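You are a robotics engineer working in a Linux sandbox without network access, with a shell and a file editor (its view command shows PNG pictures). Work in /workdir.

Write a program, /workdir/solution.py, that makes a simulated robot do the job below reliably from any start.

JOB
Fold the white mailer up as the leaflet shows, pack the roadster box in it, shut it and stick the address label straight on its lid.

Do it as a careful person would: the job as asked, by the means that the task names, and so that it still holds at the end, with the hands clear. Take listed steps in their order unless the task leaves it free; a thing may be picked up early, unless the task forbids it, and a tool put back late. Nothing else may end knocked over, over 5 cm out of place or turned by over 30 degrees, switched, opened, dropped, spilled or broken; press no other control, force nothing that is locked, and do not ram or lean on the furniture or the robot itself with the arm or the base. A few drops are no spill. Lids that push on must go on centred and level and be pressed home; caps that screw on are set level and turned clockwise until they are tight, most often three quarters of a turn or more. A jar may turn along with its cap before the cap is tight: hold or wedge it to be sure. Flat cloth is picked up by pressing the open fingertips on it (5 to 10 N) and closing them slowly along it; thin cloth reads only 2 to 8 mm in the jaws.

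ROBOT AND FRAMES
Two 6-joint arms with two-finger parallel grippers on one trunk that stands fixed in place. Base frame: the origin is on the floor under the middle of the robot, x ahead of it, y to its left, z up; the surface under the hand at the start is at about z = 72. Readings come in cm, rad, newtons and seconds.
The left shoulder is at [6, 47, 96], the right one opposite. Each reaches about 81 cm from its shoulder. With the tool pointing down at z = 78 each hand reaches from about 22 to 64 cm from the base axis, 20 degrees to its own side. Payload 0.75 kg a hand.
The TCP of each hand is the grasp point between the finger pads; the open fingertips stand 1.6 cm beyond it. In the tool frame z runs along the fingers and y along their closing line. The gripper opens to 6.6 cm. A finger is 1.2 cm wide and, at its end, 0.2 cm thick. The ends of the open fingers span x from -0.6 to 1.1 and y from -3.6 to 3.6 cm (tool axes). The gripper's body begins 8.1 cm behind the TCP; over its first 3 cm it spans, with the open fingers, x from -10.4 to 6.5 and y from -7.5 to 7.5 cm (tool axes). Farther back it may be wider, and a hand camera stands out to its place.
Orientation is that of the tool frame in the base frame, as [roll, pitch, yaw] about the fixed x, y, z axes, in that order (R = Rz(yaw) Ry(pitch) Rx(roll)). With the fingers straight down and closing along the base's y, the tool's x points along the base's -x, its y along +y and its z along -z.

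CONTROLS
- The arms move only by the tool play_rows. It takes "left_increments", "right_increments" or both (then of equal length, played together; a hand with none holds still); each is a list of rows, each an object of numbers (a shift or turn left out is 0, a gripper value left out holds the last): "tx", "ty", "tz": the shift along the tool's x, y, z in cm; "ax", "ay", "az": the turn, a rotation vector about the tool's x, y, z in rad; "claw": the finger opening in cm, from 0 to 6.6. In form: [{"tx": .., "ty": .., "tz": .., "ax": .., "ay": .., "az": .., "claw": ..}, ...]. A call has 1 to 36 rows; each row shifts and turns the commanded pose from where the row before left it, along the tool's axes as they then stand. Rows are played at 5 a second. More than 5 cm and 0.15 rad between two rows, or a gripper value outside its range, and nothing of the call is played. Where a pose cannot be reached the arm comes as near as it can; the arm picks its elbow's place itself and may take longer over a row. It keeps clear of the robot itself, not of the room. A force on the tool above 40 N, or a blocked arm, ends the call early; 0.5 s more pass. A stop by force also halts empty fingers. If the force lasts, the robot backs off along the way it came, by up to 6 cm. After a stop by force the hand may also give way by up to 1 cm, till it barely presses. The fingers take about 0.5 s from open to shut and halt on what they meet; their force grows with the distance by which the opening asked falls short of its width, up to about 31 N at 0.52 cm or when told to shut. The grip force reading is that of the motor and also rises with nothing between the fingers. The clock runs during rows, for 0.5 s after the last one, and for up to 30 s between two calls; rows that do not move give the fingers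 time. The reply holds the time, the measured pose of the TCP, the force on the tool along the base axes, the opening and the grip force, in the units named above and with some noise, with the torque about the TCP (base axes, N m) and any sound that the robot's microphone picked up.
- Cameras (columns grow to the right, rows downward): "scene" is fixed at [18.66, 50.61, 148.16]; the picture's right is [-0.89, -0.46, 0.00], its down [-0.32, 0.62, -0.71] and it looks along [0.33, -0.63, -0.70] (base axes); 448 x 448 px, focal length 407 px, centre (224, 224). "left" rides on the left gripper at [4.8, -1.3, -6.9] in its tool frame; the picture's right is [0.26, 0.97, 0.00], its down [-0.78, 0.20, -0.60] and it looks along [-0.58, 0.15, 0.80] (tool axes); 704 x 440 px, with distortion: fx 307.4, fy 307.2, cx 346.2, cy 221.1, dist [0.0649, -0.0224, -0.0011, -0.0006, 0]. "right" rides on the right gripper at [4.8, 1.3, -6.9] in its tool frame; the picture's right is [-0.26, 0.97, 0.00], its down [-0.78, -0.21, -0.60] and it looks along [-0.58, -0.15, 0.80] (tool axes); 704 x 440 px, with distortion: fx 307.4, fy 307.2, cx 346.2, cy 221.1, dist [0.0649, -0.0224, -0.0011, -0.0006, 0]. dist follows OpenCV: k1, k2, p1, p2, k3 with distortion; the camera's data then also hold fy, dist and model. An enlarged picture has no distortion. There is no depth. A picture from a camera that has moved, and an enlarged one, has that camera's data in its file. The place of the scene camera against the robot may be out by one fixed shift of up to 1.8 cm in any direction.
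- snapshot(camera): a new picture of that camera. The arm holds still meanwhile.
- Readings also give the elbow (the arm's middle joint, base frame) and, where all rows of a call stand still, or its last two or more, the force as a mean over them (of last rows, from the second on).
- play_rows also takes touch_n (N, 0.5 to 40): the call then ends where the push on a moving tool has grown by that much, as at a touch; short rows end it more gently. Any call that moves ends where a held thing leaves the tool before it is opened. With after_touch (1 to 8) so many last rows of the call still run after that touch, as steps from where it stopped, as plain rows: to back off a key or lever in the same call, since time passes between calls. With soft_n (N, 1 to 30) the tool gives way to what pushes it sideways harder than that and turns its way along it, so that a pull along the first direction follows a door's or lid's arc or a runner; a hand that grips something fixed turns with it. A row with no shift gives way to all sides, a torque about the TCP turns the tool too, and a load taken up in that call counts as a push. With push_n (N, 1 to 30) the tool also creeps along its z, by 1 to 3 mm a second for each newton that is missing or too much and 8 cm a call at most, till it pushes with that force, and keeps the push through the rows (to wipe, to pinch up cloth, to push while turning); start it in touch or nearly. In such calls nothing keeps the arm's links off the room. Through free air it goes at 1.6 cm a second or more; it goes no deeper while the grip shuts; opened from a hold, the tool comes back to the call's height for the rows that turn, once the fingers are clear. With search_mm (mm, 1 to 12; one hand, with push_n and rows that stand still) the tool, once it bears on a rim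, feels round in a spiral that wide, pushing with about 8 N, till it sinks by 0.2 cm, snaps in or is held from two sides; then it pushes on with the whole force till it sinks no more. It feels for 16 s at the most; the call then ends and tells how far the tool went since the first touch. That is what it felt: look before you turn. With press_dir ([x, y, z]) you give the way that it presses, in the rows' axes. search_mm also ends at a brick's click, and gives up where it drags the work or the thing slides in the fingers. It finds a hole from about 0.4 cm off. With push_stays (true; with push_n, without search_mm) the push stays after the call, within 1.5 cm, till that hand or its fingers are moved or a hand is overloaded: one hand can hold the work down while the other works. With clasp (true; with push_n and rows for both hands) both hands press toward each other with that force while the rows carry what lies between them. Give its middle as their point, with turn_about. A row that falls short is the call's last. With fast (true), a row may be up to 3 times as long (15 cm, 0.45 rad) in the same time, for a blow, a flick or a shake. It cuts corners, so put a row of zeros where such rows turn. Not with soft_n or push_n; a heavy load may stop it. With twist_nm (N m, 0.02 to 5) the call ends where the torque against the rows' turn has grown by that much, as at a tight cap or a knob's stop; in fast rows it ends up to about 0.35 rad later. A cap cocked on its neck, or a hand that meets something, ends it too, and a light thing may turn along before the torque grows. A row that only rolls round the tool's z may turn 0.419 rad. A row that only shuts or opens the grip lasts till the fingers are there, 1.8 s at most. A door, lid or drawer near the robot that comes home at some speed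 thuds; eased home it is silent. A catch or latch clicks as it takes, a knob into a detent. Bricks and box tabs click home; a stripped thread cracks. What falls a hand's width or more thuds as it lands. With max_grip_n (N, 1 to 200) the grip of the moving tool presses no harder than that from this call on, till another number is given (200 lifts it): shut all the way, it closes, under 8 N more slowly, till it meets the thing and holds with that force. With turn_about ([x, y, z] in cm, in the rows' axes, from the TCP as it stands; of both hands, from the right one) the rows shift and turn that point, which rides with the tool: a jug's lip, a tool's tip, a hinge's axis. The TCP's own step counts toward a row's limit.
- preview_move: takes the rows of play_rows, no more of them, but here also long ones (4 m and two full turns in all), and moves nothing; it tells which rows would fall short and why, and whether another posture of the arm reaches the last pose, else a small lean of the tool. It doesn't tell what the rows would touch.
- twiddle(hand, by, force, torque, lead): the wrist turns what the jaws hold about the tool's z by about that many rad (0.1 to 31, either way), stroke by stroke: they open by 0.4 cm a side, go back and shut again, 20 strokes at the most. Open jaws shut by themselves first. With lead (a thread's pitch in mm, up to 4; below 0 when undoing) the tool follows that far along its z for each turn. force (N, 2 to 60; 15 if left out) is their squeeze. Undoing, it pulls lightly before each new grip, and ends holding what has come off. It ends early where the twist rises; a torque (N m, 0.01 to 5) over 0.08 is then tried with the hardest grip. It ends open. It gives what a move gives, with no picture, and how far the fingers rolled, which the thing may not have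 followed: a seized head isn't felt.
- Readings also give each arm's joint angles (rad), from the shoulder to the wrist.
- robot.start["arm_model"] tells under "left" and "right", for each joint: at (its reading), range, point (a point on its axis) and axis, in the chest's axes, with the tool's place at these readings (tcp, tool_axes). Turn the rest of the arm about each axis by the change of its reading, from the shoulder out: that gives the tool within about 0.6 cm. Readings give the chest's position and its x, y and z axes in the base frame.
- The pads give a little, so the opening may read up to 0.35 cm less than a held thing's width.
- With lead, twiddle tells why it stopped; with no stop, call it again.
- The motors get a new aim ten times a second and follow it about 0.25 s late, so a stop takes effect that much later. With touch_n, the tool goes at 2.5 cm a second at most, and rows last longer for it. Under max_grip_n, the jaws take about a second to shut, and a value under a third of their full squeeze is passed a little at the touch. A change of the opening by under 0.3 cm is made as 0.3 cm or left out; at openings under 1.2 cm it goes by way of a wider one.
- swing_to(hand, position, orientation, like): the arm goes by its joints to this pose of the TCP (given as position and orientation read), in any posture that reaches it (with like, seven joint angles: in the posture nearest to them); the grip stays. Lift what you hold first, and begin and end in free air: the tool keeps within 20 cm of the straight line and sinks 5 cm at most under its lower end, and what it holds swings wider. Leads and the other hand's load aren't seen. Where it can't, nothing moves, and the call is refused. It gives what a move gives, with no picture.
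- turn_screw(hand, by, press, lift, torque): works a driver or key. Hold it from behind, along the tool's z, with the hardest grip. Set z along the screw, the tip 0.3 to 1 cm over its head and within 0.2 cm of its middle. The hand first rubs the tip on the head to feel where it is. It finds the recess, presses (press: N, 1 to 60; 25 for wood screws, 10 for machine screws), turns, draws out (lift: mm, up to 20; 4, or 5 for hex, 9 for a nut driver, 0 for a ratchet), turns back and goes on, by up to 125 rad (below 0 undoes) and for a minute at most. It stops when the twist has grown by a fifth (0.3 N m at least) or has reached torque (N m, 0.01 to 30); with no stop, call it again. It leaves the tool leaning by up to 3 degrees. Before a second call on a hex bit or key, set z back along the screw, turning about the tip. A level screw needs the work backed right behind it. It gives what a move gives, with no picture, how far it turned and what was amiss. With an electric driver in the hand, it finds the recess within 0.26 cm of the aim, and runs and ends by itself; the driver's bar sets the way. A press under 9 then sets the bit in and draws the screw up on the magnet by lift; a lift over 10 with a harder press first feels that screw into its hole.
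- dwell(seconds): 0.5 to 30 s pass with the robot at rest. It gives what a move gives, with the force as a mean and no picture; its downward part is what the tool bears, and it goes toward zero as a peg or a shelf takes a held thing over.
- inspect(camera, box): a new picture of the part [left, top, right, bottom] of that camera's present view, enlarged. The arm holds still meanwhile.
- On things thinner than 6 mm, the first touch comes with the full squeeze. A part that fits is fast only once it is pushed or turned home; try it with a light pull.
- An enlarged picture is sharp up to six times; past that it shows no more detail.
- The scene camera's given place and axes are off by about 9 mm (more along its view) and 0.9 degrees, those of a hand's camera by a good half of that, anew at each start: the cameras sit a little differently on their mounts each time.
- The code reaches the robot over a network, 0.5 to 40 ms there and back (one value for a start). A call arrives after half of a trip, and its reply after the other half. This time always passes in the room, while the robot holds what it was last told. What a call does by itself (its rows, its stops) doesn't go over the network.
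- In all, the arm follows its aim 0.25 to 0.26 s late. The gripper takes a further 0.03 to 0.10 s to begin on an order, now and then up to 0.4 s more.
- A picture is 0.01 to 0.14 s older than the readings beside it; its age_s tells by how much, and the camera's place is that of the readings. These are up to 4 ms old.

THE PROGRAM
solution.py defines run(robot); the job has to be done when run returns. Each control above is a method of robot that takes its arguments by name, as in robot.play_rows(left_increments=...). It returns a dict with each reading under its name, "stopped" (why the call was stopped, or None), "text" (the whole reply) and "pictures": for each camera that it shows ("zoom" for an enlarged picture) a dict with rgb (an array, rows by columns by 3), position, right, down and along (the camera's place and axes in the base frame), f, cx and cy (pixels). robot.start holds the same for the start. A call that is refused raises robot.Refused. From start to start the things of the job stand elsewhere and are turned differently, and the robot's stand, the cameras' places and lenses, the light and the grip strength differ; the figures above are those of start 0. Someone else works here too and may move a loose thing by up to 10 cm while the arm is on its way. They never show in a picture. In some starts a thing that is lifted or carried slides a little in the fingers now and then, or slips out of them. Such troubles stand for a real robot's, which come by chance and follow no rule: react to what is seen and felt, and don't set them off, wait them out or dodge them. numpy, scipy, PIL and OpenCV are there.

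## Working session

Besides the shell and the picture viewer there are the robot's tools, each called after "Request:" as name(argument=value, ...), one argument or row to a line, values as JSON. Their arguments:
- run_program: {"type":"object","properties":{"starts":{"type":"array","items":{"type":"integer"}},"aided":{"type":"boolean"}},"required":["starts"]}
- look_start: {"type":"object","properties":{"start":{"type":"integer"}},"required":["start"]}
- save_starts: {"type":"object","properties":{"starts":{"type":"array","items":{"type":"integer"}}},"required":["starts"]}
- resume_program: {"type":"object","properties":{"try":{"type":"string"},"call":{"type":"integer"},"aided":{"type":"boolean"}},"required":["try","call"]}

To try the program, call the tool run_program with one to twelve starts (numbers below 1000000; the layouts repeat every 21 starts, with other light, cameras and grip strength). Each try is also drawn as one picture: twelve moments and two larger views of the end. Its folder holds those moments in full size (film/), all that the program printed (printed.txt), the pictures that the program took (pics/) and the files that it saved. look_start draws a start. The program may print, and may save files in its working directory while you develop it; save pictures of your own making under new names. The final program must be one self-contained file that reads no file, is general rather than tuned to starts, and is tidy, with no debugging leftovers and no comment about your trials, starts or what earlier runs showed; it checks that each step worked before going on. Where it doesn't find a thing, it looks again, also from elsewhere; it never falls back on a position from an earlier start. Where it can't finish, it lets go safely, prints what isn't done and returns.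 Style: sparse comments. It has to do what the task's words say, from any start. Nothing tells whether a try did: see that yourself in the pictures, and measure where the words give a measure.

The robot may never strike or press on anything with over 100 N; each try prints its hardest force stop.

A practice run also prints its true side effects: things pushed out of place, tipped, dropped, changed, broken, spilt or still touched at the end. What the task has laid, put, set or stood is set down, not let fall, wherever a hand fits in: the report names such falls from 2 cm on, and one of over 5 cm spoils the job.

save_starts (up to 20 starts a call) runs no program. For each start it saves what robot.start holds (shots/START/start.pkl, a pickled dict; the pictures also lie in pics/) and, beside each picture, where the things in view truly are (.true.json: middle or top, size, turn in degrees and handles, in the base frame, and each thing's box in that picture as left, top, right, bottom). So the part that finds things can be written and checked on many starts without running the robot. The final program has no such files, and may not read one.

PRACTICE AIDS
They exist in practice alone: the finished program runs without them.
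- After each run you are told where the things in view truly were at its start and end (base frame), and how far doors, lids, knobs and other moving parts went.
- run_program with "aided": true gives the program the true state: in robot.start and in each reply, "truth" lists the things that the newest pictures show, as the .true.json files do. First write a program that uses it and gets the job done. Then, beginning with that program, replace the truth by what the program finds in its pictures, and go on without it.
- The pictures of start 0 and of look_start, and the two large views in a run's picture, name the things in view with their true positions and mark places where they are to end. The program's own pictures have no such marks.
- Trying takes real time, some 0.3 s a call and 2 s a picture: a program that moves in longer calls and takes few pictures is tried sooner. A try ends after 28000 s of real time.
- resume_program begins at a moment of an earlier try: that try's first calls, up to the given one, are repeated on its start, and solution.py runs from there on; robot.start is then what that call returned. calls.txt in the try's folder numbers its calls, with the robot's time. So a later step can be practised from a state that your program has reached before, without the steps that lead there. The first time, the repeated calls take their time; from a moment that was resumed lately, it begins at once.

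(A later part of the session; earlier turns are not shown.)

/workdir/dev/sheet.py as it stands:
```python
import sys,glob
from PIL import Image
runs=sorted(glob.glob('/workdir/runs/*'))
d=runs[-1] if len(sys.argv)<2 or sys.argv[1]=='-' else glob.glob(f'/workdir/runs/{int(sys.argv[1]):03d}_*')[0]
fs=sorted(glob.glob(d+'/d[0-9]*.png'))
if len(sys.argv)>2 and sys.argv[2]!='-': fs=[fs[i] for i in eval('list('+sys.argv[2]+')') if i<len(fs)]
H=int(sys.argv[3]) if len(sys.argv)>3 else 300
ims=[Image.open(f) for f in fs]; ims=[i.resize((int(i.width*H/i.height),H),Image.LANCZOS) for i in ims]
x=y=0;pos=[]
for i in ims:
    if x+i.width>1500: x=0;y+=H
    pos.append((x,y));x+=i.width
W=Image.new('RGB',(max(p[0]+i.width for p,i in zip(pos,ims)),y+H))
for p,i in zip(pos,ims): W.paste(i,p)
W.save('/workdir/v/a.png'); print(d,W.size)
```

View /workdir/v/a.png

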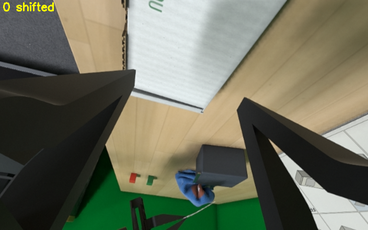

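```bash
cd /workdir/dev; wc -l *.py; cat kin.py arm.py
```

```text
  166 arm.py
   46 base0.py
   32 card.py
   88 dbg.py
   24 e1.py
   13 e10.py
    4 e11.py
   10 e12.py
   17 e13.py
   18 e14.py
    6 e15.py
    6 e16.py
    6 e17.py
    3 e18.py
   44 e2.py
   31 e3.py
   23 e4.py
   37 e5.py
   15 e6.py
   20 e7.py
   21 e8.py
    6 e9.py
   26 geo.py
   48 kin.py
    4 off.py
   20 ops0.py
   79 ops1.py
   53 ops2.py
   49 ops3.py
   60 ops4.py
  211 ops5.py
   33 ops6.py
   19 rect.py
   15 sheet.py
   24 t1.py
   63 t2.py
   11 t3.py
   35 t4.py
   23 t5.py
   17 t6.py
   12 t7.py
   11 t8.py
    8 t9.py
 1457 total
import numpy as np, cv2, json, pickle, time, re
from scipy.spatial.transform import Rotation as Rot
from PIL import Image
np.set_printoptions(precision=2, suppress=True, linewidth=200)

def C(a): return np.cos(np.radians(a))
def S(a): return np.sin(np.radians(a))
def rx(a): return np.array([[1, 0, 0], [0, C(a), -S(a)], [0, S(a), C(a)]])
def ry(a): return np.array([[C(a), 0, S(a)], [0, 1, 0], [-S(a), 0, C(a)]])
def rz(a): return np.array([[C(a), -S(a), 0], [S(a), C(a), 0], [0, 0, 1]])
def unit(v): v = np.array(v, float); return v / np.linalg.norm(v)
def frame(z, y):
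    z = unit(z); y = np.array(y, float); y = unit(y - z * (y @ z))
    return np.column_stack([np.cross(y, z), y, z])
DOWN = frame([0, 0, -1], [0, 1, 0])
FLANGE = ry(-90) @ DOWN
SIDE = {"left": -1, "right": 1}
UPPER, BEND, FORE, HAND = np.hypot(30, 5.955), np.arctan2(5.955, 30), 30.0, 20.0
def shoulder(h): return np.array([6, -47 * SIDE[h], 96.0])
def links(h, q):
    """A point on each joint's axis, the axes, and the tool's axes."""
    s = SIDE[h]; d = np.degrees(q)
    Z = rz(s * d[0]); A = Z @ ry(d[1] + d[2] - 90); B = A @ rx(s * d[3]); D = B @ ry(d[4])
    o = shoulder(h); e = o + UPPER * Z @ [np.sin(q[1] + BEND), 0, np.cos(q[1] + BEND)]; w = e + FORE * A[:, 0]
    return np.array([o, o, e, w, w, w]), np.array([s * Z[:, 2], Z[:, 1], Z[:, 1], s * A[:, 0], B[:, 1], s * D[:, 0]]), D @ rx(s * d[5]) @ FLANGE
def fk(h, q):
    at, _, R = links(h, q)
    return at[5] + HAND * R[:, 2], R
def wrap(a): return (a + np.pi) % (2 * np.pi) - np.pi
def ik(h, p, R, near):
    s = SIDE[h]
    w = p - HAND * R[:, 2] - shoulder(h)
    yaw = np.arctan2(w[1], w[0]); r = np.hypot(w[0], w[1]); D = np.hypot(r, w[2])
    if D > UPPER + FORE - 0.05: return None
    a = np.arccos((UPPER ** 2 + D * D - FORE ** 2) / (2 * UPPER * D)); b = np.arccos((FORE ** 2 + D * D - UPPER ** 2) / (2 * FORE * D))
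    el = np.arctan2(w[2], r)
    q1 = np.pi / 2 - el - a - BEND; pitch = b - el
    W = (rz(np.degrees(yaw)) @ ry(np.degrees(pitch))).T @ R @ FLANGE.T
    best = None
    for k in (1, -1):
        q5 = k * np.arccos(np.clip(W[0, 0], -1, 1))
        q = np.array([s * yaw, q1, pitch + np.pi / 2 - q1, s * np.arctan2(k * W[1, 0], -k * W[2, 0]), q5, s * np.arctan2(k * W[0, 1], k * W[0, 2])])
        q[[3, 5]] = near[[3, 5]] + wrap(q[[3, 5]] - near[[3, 5]])
        if best is None or np.abs(q - near).sum() < np.abs(best - near).sum(): best = q
    return best
def joints(r, h): return np.delete(np.array(r[h + "_joint angles"], float), 2)
def pose_of(r, h): return np.array(r[h + "_position"], float), Rot.from_euler("xyz", r[h + "_orientation"]).as_matrix()
def angle(R): return np.degrees(np.linalg.norm(Rot.from_matrix(R).as_rotvec()))

KEYS = ("tx", "ty", "tz", "ax", "ay", "az", "claw")
TIP = np.array([0.25, 0, 1.6])
def rv(x): return Rot.from_rotvec(x).as_matrix()
def log3(R): return Rot.from_matrix(R).as_rotvec()
STIFF = np.array([170, 330, 300, 35, 100, 35])
LIMITS = np.array([[-3.05, -1.81, .04, -3.05, -1.83, -3.05], [3.05, 1.22, 3.1, 3.05, 2.19, 3.05]])
ZERO = np.zeros(3)
def jac(h, q):
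    at, axes, R = links(h, q)
    return np.cross(axes, at[5] + R @ (TIP + [0, 0, HAND]) - at).T / 100

class Arm:
    def __init__(s, h, start):
        s.h = h
        s.q = joints(start, h)
        s.cal = np.zeros(12)
        s.learnt = np.zeros((2, 6))
        s.read(start)
        s.cmd = pose_of(start, h); s.qc = s.q.copy(); s.qd = s.q.copy()
        s.claw = min(start[h + "_grip_width"], 6.6)
        s.goal = s.pose()
        s.run = np.zeros(6); s.f = ZERO; s.ff = np.zeros(6)
    def read(s, r):
        q = joints(r, s.h); q2 = ik(s.h, *pose_of(r, s.h), q)
        s.q = q2 if q2 is not None and np.abs(q2 - q).max() < .01 else q
        s.force = np.array(r[s.h + "_force"]); s.width = r[s.h + "_grip_width"]
    def lag(s, q):
        """How far each joint comes to rest from its command after moving up (row 0) or down (row 1)."""
        at, axes, R = links(s.h, q)
        lever = lambda p, n: -np.cross(axes, p - at)[:, 2] * (np.arange(6) < n)
        load = .0981 * (.75 * lever(at[2], 2) + .4 * lever(at[3], 3) + .9 * lever(at[5] + R @ [-1, 0, 7], 6))
        sag = load * [0, .185, .11, .35, .38, .3]; band = np.abs(load) * [0, .1, .045, 0, 0, 0] + [.18, .5, .35, .1, .28, .15]
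        return np.radians([sag - band, sag + band]) + s.learnt
    def learn(s):
        miss = s.q - s.qc - s.lag(s.q)
        for j in np.flatnonzero(np.abs(s.run) > .012):
            k = int(s.run[j] < 0); d = np.clip(miss[k, j], -.015, .015)
            s.learnt[k, j] += .3 * d
    def base(s):
        B = rv(s.cal[9:12]); c = np.array([35, 0, 72.])
        return B, c - B @ c + s.cal[6:9]
    def pose(s, q=None):
        p, R = fk(s.h, (s.q if q is None else q) + s.cal[:6]); B, t = s.base()
        return B @ (p + R @ TIP) + t, B @ R
    def solve(s, p, R, near):
        B, t = s.base()
        q = ik(s.h, B.T @ (p - R @ TIP - t), B.T @ R, near + s.cal[:6])
        return None if q is None else q - s.cal[:6]

DATA = []
class Stopped(Exception): pass
class Rig:
    def __init__(s, robot):
        s.robot = robot; s.last = robot.start; s.high = 10
        s.arm = {h: Arm(h, robot.start) for h in SIDE}
    def took(s, r):
        s.last = r
        for a in s.arm.values(): a.read(r)
        return r
    def move(s, speed=10., free=True, wait=0, carry=False, **kw):
        paths = {h: kw.pop(h) for h in SIDE if h in kw}
        n = max(len(p) for p in paths.values())
        pts = {h: [] for h in paths}; leg = []
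        cur = {h: (*s.arm[h].goal, s.arm[h].claw, s.arm[h].f) for h in paths}
        for i in range(n):
            nxt = {}
            for h, path in paths.items():
                w = path[min(i, len(path) - 1)]
                nxt[h] = (np.array(w[0], float), cur[h][1] if len(w) < 2 or w[1] is None else w[1], cur[h][2] if len(w) < 3 or w[2] is None else w[2], ZERO if len(w) < 4 else np.array(w[3], float))
            m = max(1, *[int(np.ceil(max(np.linalg.norm(nxt[h][0] - cur[h][0]) / (speed / 5), angle(cur[h][1].T @ nxt[h][1]) / min(5.5, speed * .8), np.linalg.norm(nxt[h][3] - cur[h][3]) / max(4, speed)) - 1e-6)) for h in paths])
            for h in paths:
                (p0, R0, c0, f0), (p1, R1, c1, f1) = cur[h], nxt[h]; d = log3(R0.T @ R1)
                pts[h] += [(p0 + (p1 - p0) * k / m, R0 @ rv(d * k / m), c0 + (c1 - c0) * k / m, f0 + (f1 - f0) * k / m) for k in range(1, m + 1)]
            cur = nxt; leg += [i] * m
        plan = {}
        for h in paths:
            a = s.arm[h]; q, e, run, ff = a.qd, a.qc - a.qd - a.ff, a.run.copy(), a.ff; plan[h] = [(a.cmd, a.claw)]
            for p, R, c, f in pts[h] + pts[h][-1:] * wait:
                q2 = a.solve(p, R, q)
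                if q2 is None or (q2 < LIMITS[0]).any() or (q2 > LIMITS[1]).any(): raise Stopped(f"{h} cannot reach {p} {q2}")
                ff2 = jac(h, q2 + a.cal[:6]).T @ f / STIFF
                d = q2 - q + (ff2 - ff) * (np.abs(ff2) > np.abs(ff)); q, ff = q2, ff2
                run = np.where(d * run < -1e-12, d, run + d); lag = a.lag(q)
                e = e + np.clip(np.where(run > 0, -lag[0], -lag[1]) - e, -.03, .03) * np.clip(np.abs(run) / .003, 0, 1)
                plan[h].append((fk(h, q + e + ff), c))
            pts[h] = plan[h][-1][0], q, q + e + ff, (p, R), c, run, f, ff
        rows = {h: [] for h in paths}; leg += leg[-1:] * wait; legs = []
        for i in range(1, len(plan[h])):
            step = {h: (plan[h][i - 1][0][1].T @ (plan[h][i][0][0] - plan[h][i - 1][0][0]), log3(plan[h][i - 1][0][1].T @ plan[h][i][0][1])) for h in paths}
            n = 1 + int(max(max(np.linalg.norm(t) / 4.8, np.linalg.norm(w) / .14) for t, w in step.values()))
            legs += [leg[i - 1]] * n
            for h, (t, w) in step.items():
                rows[h] += [dict(zip(KEYS, map(float, [*(rv(-w * k / n) @ t / n), *(w / n), np.clip(plan[h][i][1], 0, 6.6)]))) for k in range(n)]
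        for i in range(0, len(rows[h]), 36):
            r = s.took(s.robot.play_rows(**{h + "_increments": rows[h][i:i + 36] for h in rows}, **kw))
            if r["stopped"]:
                if carry or "left the tool" not in r["stopped"]: raise Stopped(r["stopped"])
                print("slip", r["stopped"]); row = re.search(r"row (\d+)", r["stopped"]); k = legs[min(i + int(row[1]) - 1, len(legs) - 1)] if row else -1
                for h, a in s.arm.items():
                    goal, f = a.goal, a.f; s.sync(h)
                    if h not in paths: s.move(**{h: [(*goal, None, f)]}, free=False, speed=5)
                return s.move(speed, free, wait, **{h: p[min(k, len(p) - 1):] for h, p in paths.items()}, **kw)
        for h in paths:
            a = s.arm[h]; a.cmd, a.qd, a.qc, a.goal, a.claw, a.run, a.f, a.ff = pts[h]
            if np.linalg.norm(a.pose()[0] - a.goal[0]) > (1.5 if free else 3.5): raise Stopped(f"the {h} hand did not get there ")
            if free and not a.f.any():
                DATA.append((h, a.qc.copy(), a.q.copy(), a.run.copy(), a.qd.copy(), a.force.copy(), speed)); a.learn()
    def touch(s, h, way, most, force=3., speed=1.5):
        """Moves straight on till the tool meets something, and tells whether it did."""
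        a = s.arm[h]; p, R = a.cmd; n = int(np.ceil(most * 5 / speed))
        r = s.took(s.robot.play_rows(**{h + "_increments": [dict(zip(KEYS, map(float, R.T @ way * most / n)))] * n}, touch_n=force))
        if r["stopped"] and "as was asked" not in r["stopped"]: raise Stopped(r["stopped"])
        a.run = a.q - a.qd; a.qd = a.q.copy(); a.goal = a.pose()
        a.qc = a.q - np.where(a.run > 0, *a.lag(a.q)); a.cmd = fk(h, a.qc)
        return bool(r["stopped"])
    def jaws(s, h, claw, rows=3, **kw):
        s.arm[h].claw = claw
        s.took(s.robot.play_rows(**{h + "_increments": [dict(claw=claw)] * rows}, **kw))
        return s.arm[h].width
    def aloft(s, h, p, R):
        """The same tool pose, high enough for the wrist to turn freely."""
        w = p - 21.6 * R[:, 2] - shoulder(h); up = max(0, s.high - w[2])
        flat = w * [1, 1, 0]; most = np.sqrt(57 ** 2 - (w[2] + up) ** 2)
        return p + up * np.array([0, 0, 1]) - flat * max(0, 1 - most / np.linalg.norm(flat)), R
    def goto(s, h, path, speed=20, then=()):
        """Up, over by the joints, and down along the path."""
        a = s.arm[h]; top = s.aloft(h, *a.goal)
        if np.linalg.norm(top[0] - a.goal[0]) > 2: s.swing_joints(h, s.follow(h, a.q, [a.goal, top])[-1])
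        top = s.aloft(h, *path[0][:2]); Q = s.follow(h, s.posture(h, [*path, *then]), [path[0], top])
        s.swing_joints(h, Q[-1])
        if len(path[0]) > 2 and path[0][2] is not None and abs(path[0][2] - a.claw) > .05: s.jaws(h, path[0][2], 1, max_grip_n=200)
        s.swing_joints(h, Q[0]); a.goal = path[0][:2]
        if path[1:]: s.move(**{h: path[1:]}, speed=speed)
    def follow(s, h, q, poses):
        Q = [q]
        for (p0, R, *_), (p1, *_) in zip(poses, poses[1:]):
            for k in np.linspace(0, 1, 9)[1:]:
                q = s.arm[h].solve(p0 + (p1 - p0) * k, R, Q[-1])
                if q is None: raise Stopped(f"{h} cannot reach {p1}")
                Q.append(np.clip(q, LIMITS[0] + .05, LIMITS[1] - .05))
        return Q
    def posture(s, h, poses):
        """The joint angles for the first pose from which the arm follows all the others best."""
        a = s.arm[h]; best = None
        for near in ([0, 0, 0, 0, 1, 0], [0, 0, 0, 1.5, 1, 0], [0, 0, 0, -1.5, 1, 0], [0, 0, 0, 0, -1, 0], [0, 0, 0, 2.5, 1, -2.5], [0, 0, 0, -2.5, 1, 2.5], [0, 0, 0, 1.5, -1, 2], [0, 0, 0, -1.5, -1, -2]):
            Q = [np.array(near, float)]
            for p, R2, *_ in poses:
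                R = R if R2 is None else R2; q = a.solve(p, R, Q[-1])
                if q is None: raise Stopped(f"{h} cannot reach {p}")
                if len(Q) == 1: q[[3, 5]] = wrap(q[[3, 5]])
                Q.append(q)
            Q = np.array(Q[1:]); top = np.abs(Q).max(0)
            cost = top[3] * 1.2 + top[5] * .3 + (Q[0, 4] < 0) * 1.5 + 100 * np.maximum(0, np.maximum(LIMITS[0] + .15 - Q, Q - LIMITS[1] + .15)).max()
            if best is None or cost < best[0]: best = cost, Q[0]
        return best[1]
    def swing(s, h, p, R, claw=None, f=None, then=()):
        s.swing_joints(h, s.posture(h, [(p, R), *then])); s.arm[h].goal = p, R
        if claw is not None: s.arm[h].claw = claw
    def swing_joints(s, h, q):
        a = s.arm[h]; run = q - a.q; lag = a.lag(q); qc = q - np.where(run > 0, lag[0], lag[1]); cmd = fk(h, qc)
        r = s.took(s.robot.swing_to(hand=h, position=cmd[0].tolist(), orientation=Rot.from_matrix(cmd[1]).as_euler("xyz").tolist(), like=np.insert(qc, 2, 0).tolist()))
        if r["stopped"]: raise Stopped(r["stopped"])
        a.cmd, a.qc, a.qd, a.run, a.goal, a.f, a.ff = cmd, qc, q, run, a.pose(q), ZERO, np.zeros(6)
        DATA.append((h, a.qc.copy(), a.q.copy(), a.run.copy(), a.qd.copy(), a.force.copy(), -1))
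    def sync(s, h): s.swing_joints(h, s.arm[h].q.copy())
```

```bash
cd /workdir/dev; cat geo.py card.py dbg.py mk.sh show.sh
```

```text
U, V, UP = np.eye(3)
HANDS = {1: "right", -1: "left"}
def tool(back, cam):
    """Tool axes from the way toward the wrist and the side on which the camera rides."""
    z = -unit(back); x = unit(cam - z * (np.dot(cam, z)))
    return np.column_stack([x, np.cross(z, x), z])
def lean(by, az):
    """Tool leaning by so many degrees toward an azimuth (from +u, toward +v), camera underneath."""
    d = np.array([C(az), S(az), 0])
    return tool(S(by) * d + C(by) * UP, d - UP * 1e-3 if by < 80 else -UP)
def mirror(R):
    return np.diag([-1., 1, 1]) @ R @ np.diag([1., -1, 1])
class Side:
    """Mailer coordinates for one hand, mirrored for the left one."""
    def __init__(s, M, sign): s.R, s.t = M; s.sign = sign; s.h = HANDS[sign]; s.m = np.array([sign, 1, 1.])
    def __call__(s, p, R=None, claw=None, f=ZERO):
        if R is not None: R = s.R @ (R if s.sign > 0 else mirror(R))
        return s.R @ (s.m * p) + s.t, R, claw, s.R @ (s.m * f)
def tipat(p, R, w, side):
    """Where the middle between the tips has to be for the finger on that side to have its tip at p."""
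    y = R[:, 1] * np.sign(R[:, 1] @ side)
    return np.array(p, float) - y * w / 2
def low(R):
    """How far the lowest corner of a fingertip lies under its middle."""
    return .6 * abs(R[2, 0])

T = .28
def both(half): return half + [(-u, v) for u, v in half[::-1]]
PANELS = {"base": (None, None, None, both([(8.83, -5.26), (8.83, 5.26)])),
          "FW": ("base", -5.26, -U, both([(0, -8.92), (.54, -9.06), (.93, -9.46), (1.08, -10), (8.5, -10), (8.5, -5.26)])[:-1]),
          "BW": ("base", 5.26, U, both([(8.5, 5.26), (8.5, 10.07)])),
          "LID": ("BW", 10.07, U, both([(7.71, 10.07), (7.71, 20.22)])),
          "TF": ("LID", 20.22, U, both([(7.18, 20.22), (7.18, 22.3), (6.9, 23.32), (6.1, 24.05), (5.1, 24.3)]))}
for sign, side in ((1, "R"), (-1, "L")):
    for name, parent, at, outline in (
            ("FE", "FW", 8.5, [(8.5, -9.8), (10.8, -9.62), (13.17, -8.17), (13.17, -5.87), (12.75, -5.5), (8.5, -5.5)]),
            ("BE", "BW", 8.5, [(8.5, 5.5), (12.75, 5.5), (13.17, 5.87), (13.17, 8.17), (10.8, 9.6), (8.5, 9.78)]),
            ("LW", "LID", 7.71, [(7.71, 10.26), (8.55, 10.48), (9.28, 11.02), (9.93, 11.82), (11.48, 14.6), (11.48, 18.13), (7.71, 19.47)]),
            ("OW", "base", 8.83, [(8.83, -5.3), (13.63, -5.3), (13.63, 5.3), (8.83, 5.3)]),
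            ("WT", side + "OW", 13.63, [(13.63, -4.9), (14.31, -4.9), (14.31, 4.9), (13.63, 4.9)]),
            ("IW", side + "WT", 14.31, [(14.31, -4.9), (18.68, -4.6), (18.68, 4.6), (14.31, 4.9)])):
        PANELS[side + name] = (parent, sign * at, -sign * V, [(sign * u, v) for u, v in outline[::sign]])
def placed(folds):
    """Each panel's turn and shift from the flat blank, for the given fold angles."""
    out = {"base": (np.eye(3), ZERO)}
    for name, (parent, at, axis, _) in list(PANELS.items())[1:]:
        R, t = out[parent]; c = np.abs(np.cross(UP, axis)) * at + UP * T / 2; Q = rv(axis * np.radians(folds.get(name, 0)))
        out[name] = R @ Q, R @ (c - Q @ c) + t
    return out
def spot(folds, name, u, v, z=0):
    R, t = placed(folds)[name]
    return R @ [u, v, z] + t
def _fill(outline, step=.5):
    P = np.array(outline, np.float32); G = np.stack(np.meshgrid(*[np.arange(a, b, step) for a, b in zip(P.min(0), P.max(0))]), -1).reshape(-1, 2)
    G = [p for p in G if cv2.pointPolygonTest(P, tuple(map(float, p)), False) > 0] + [a + (b - a) * k for a, b in zip(P, np.roll(P, 1, 0)) for k in np.arange(0, 1, step / np.linalg.norm(b - a))]
    return np.c_[G, np.full(len(G), T / 2)]
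FILL = {n: _fill(p[3]) for n, p in PANELS.items()}

SHORT = lambda n: "".join(w[0] for w in n.replace("white mailer ", "").split()).upper() if n not in ("white mailer lid",) else "LID"
class Dbg:
    def __init__(s, g):
        s.g = g; s.n = 0; s.T = {}; s.sc = g.robot.start["pictures"].get("scene"); s.note(g.robot.start)
    def note(s, r):
        new = {t["name"]: t for t in r.get("truth", [])}; s.T.update(new)
        return " ".join(f"{SHORT(n)}={t['now']:.0f}" for n, t in sorted(new.items()) if "now" in t and abs(t["now"]) > .5) + (f" M={new['white mailer']['centre']} {new['white mailer']['yaw']} t{new['white mailer']['tilt']}" if "white mailer" in new else "")
    def M(s):
        m = s.T["white mailer"]; return rz(m["yaw"]), np.array([*m["centre"][:2], 72.0])
    def shot(s, tag, cam="scene", at=None, w=60):
        if cam == "scene":
            if s.sc is None: s.sc = s.g.robot.snapshot(camera="scene")["pictures"]["scene"]
            P = s.M()[1] + [0, 0, 3] if at is None else at
            d = P - s.sc["position"]; c = np.array([d @ s.sc["right"], d @ s.sc["down"]]) / (d @ s.sc["along"]) * s.sc["f"] + 224
            c = np.clip(c, w, 448 - w)
            r = s.g.robot.inspect(camera="scene", box=[int(c[0] - w), int(c[1] - w), int(c[0] + w), int(c[1] + w)]); im = r["pictures"]["zoom"]["rgb"]
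        else:
            r = s.g.robot.snapshot(camera=cam); im = r["pictures"][cam]["rgb"]
        im = np.ascontiguousarray(im).copy(); cv2.putText(im, f"{s.n} {tag}", (5, 20), 0, .7, (255, 255, 0), 2)
        Image.fromarray(im).save(f"d{s.n:03d}.png"); print(f"[{s.n}] {tag}:", s.note(r)); s.n += 1
    def zoom(s, tag, cam, box):
        r = s.g.robot.inspect(camera=cam, box=box); im = np.ascontiguousarray(r["pictures"]["zoom"]["rgb"]).copy(); cv2.putText(im, f"{s.n} {tag}", (5, 20), 0, .7, (255, 255, 0), 2)
        Image.fromarray(im).save(f"d{s.n:03d}.png"); print(f"[{s.n}] {tag}:", " ".join(f"{SHORT(t['name'])}={t['now']:.1f}" for t in r.get("truth", []) if "now" in t)); s.n += 1; s.note(r)
    def at(s, h, tag=""):
        a = s.g.arm[h]; R, t = s.M(); p = a.pose()[0]
        print("   ", tag, h[0], "tip", R.T @ (p - t), "err", R.T @ (p - a.goal[0]), "F", (R.T @ a.force).round(1), "w", a.width)
CAL8 = dict(left=[1.44, .62, -.49, -5.93, -.56, .87, -.56, -.6, -.06, .37, -.78, -.65], right=[-.46, -.58, .65, 1.17, .74, -1.32, .53, -.02, .07, -.18, -.02, -.01])
def cal8(g):
    for h, c in CAL8.items():
        c = np.array(c); c[:6] = np.radians(c[:6]); c[9:] = np.radians(c[9:]); g.arm[h].cal = c; g.arm[h].goal = g.arm[h].pose()
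_log = open("log.txt", "w", buffering=1)
_print = print
def print(*a, **k): _print(*a, **k, file=_log)
def _box(lo, hi, st=1.5):
    ax = [np.linspace(a, b, max(2, int((b - a) / st) + 2)) for a, b in zip(lo, hi)]
    return np.stack(np.meshgrid(*ax), -1).reshape(-1, 3)
BODY = np.vstack([_box([-2.3, -7.5, -10.5], [2.3, 7.5, -8.3]), _box([-3.2, -4, -12.7], [3.2, 4, -8.3]), _box([3, -3, -11], [6.3, 3, -7.5]), _box([-11.2, -2.5, -14.7], [-3, 2.5, -10.7]), _box([-3.5, -3.5, -23], [3.5, 3.5, -12.7])])
def cloud(p, R, w):
    f = [[sx * min(.6 + .33 * s_, 2.7), sy * (w / 2 + t * min(.2 + .42 * s_, 2.5)), -s_] for s_ in np.arange(0, 8.4, .7) for sx in (-1, 0, 1) for sy in (-1, 1) for t in (0, 1)]
    return np.vstack([BODY, f]) @ R.T + p
def gap(g, h, path):
    from scipy.spatial import cKDTree
    o = g.arm["left" if h == "right" else "right"]; T = cKDTree(cloud(*o.goal, o.claw)); a = g.arm[h]; R, c = a.goal[1], a.claw; d = []; z = []; q = a.qd; Q = []; ob = []; sx = 99
    for w in path:
        R = R if len(w) < 2 or w[1] is None else w[1]; c = c if len(w) < 3 or w[2] is None else w[2]
        P = cloud(w[0], R, c); d.append(T.query(P)[0].min()); sx = min(sx, P[P[:, 2] < 84, 0].min(initial=99) - 18); z.append(P[:len(BODY), 2].min() - 72); ob.append(np.linalg.norm(np.maximum(np.abs((P - [57.1, -33.7, 75.7]) @ rz(-79)) - [5.5, 6, 3.7], 0), axis=1).min()); q = a.solve(w[0], R, q); Q.append(q)
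        if q is None: return f"unreachable {w[0]}"
    Q = np.array(Q)
    return f"stand {sx:.1f} gap {min(d):.1f} body z {min(z):.1f} feeder {min(ob):.1f} q4..6 {Q[:, 3:].min(0).round(1)} {Q[:, 3:].max(0).round(1)}"
def clear(p, R, w, folds, other=None, skip=()):
    from scipy.spatial import cKDTree
    P = cloud(np.array(p, float), R, w); B, F = P[:len(BODY)], P[len(BODY):]; out = []
    for X, tag, lim in ((B, "body", 2), (F, "fing", .7)):
        T_ = cKDTree(X); D = {n: T_.query(FILL[n] @ Q.T + t)[0].min() for n, (Q, t) in placed(folds).items() if n not in skip}
        out.append(tag + " " + " ".join(f"{n}={x:.1f}" for n, x in D.items() if x < lim))
    return f"z {B[:, 2].min():.1f} " + " | ".join(out) + (f" | other {cKDTree(cloud(*other)).query(P)[0].min():.1f}" if other else "")
def rep(g, m, side, tag):
    a = g.arm[m.h]; p, Q = a.pose(); y = Q[:, 1] * np.sign(Q[:, 1] @ (m.R @ (m.m * side)))
    print("   ", tag, m.m * (m.R.T @ (p + y * a.width / 2 - m.t)), (m.m * (m.R.T @ np.array(g.last.get(m.h + "_mean force", a.force)))).round(1), a.width)
class Count:
    def __init__(s, robot): s.r = robot; s.n = 0; s.seen = set(); s.start = robot.start; s.Refused = robot.Refused
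    def __getattr__(s, k):
        def call(**kw):
            r = getattr(s.r, k)(**kw); s.n += 1
            t = [l for l in r["text"].split("\n") if l and "joints allow" not in l and not re.match(r"(t|(left_|right_|chest|truth|scene|zoom|left|right)[a-z_ ]*):", l)]
            if t and k not in ("inspect", "snapshot"): print("  !", s.n, " ".join(t).replace("; the commanded pose is now the measured one", "")[:200])
            return r
        return call
def stages(g, d, *steps):
    on = RESUME is None; marks = {}
    for name, f in steps:
        on = on or name == RESUME["name"]
        if not on: continue
        marks[name] = dict(name=name, n=g.robot.n, arms={h: dict(a.__dict__) for h, a in g.arm.items()}, T=dict(d.T), sc={k: v for k, v in d.sc.items() if k != "rgb"}, keep=dict(d.keep))
        marks[name] = pickle.loads(pickle.dumps(marks[name])); pickle.dump(marks, open("marks.pkl", "wb")); print(f"== {name} @{g.robot.n}")
        f()
def run(robot):
    g = Rig(Count(robot)); cal8(g); d = Dbg(g); d.keep = {}
    if RESUME:
        for h, a in g.arm.items(): a.__dict__.update(RESUME["arms"][h])
        d.T, d.sc, g.robot.n, d.keep = RESUME["T"], RESUME["sc"], RESUME["n"], RESUME["keep"]
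    try: go(g, d)
    except Stopped as e:
        print("STOPPED", e)
        for h in SIDE: d.at(h)
        d.shot("stop"); d.shot("stop", cam="left"); d.shot("stop", cam="right")
    finally: pickle.dump(DATA, open("data.pkl", "wb"))
#!/bin/bash
cd /workdir/dev; cat kin.py arm.py geo.py card.py dbg.py "$@" > ../solution.py
python3 - <<'P'
import os,glob,pickle,base64
f=os.environ.get("FROM")
if f:
    n,name=f.split(":"); d=glob.glob(f"/workdir/runs/{int(n):03d}_*")[0]; m=pickle.load(open(d+"/marks.pkl","rb"))[name]
    t=f"RESUME = pickle.loads(__import__('base64').b64decode({base64.b64encode(pickle.dumps(m))!r}))\n"; print("try",os.path.basename(d),"call",m["n"])
else: t="RESUME = None\n"
open("/workdir/solution.py","a").write(t)
P
python3 -m py_compile ../solution.py
#!/bin/bash
cd /workdir; d=$(ls -d runs/* | tail -1); if [ -n "$Q" ]; then sed 's/ [LR][IO]W=[0-9]*//g; s/ [LR]WT=[0-9]*//g; s/ [LR][FB]E=[0-9]*//g' $d/log.txt; else cat $d/log.txt; fi; python3 dev/sheet.py - "${1:--}" ${2:-250}
```

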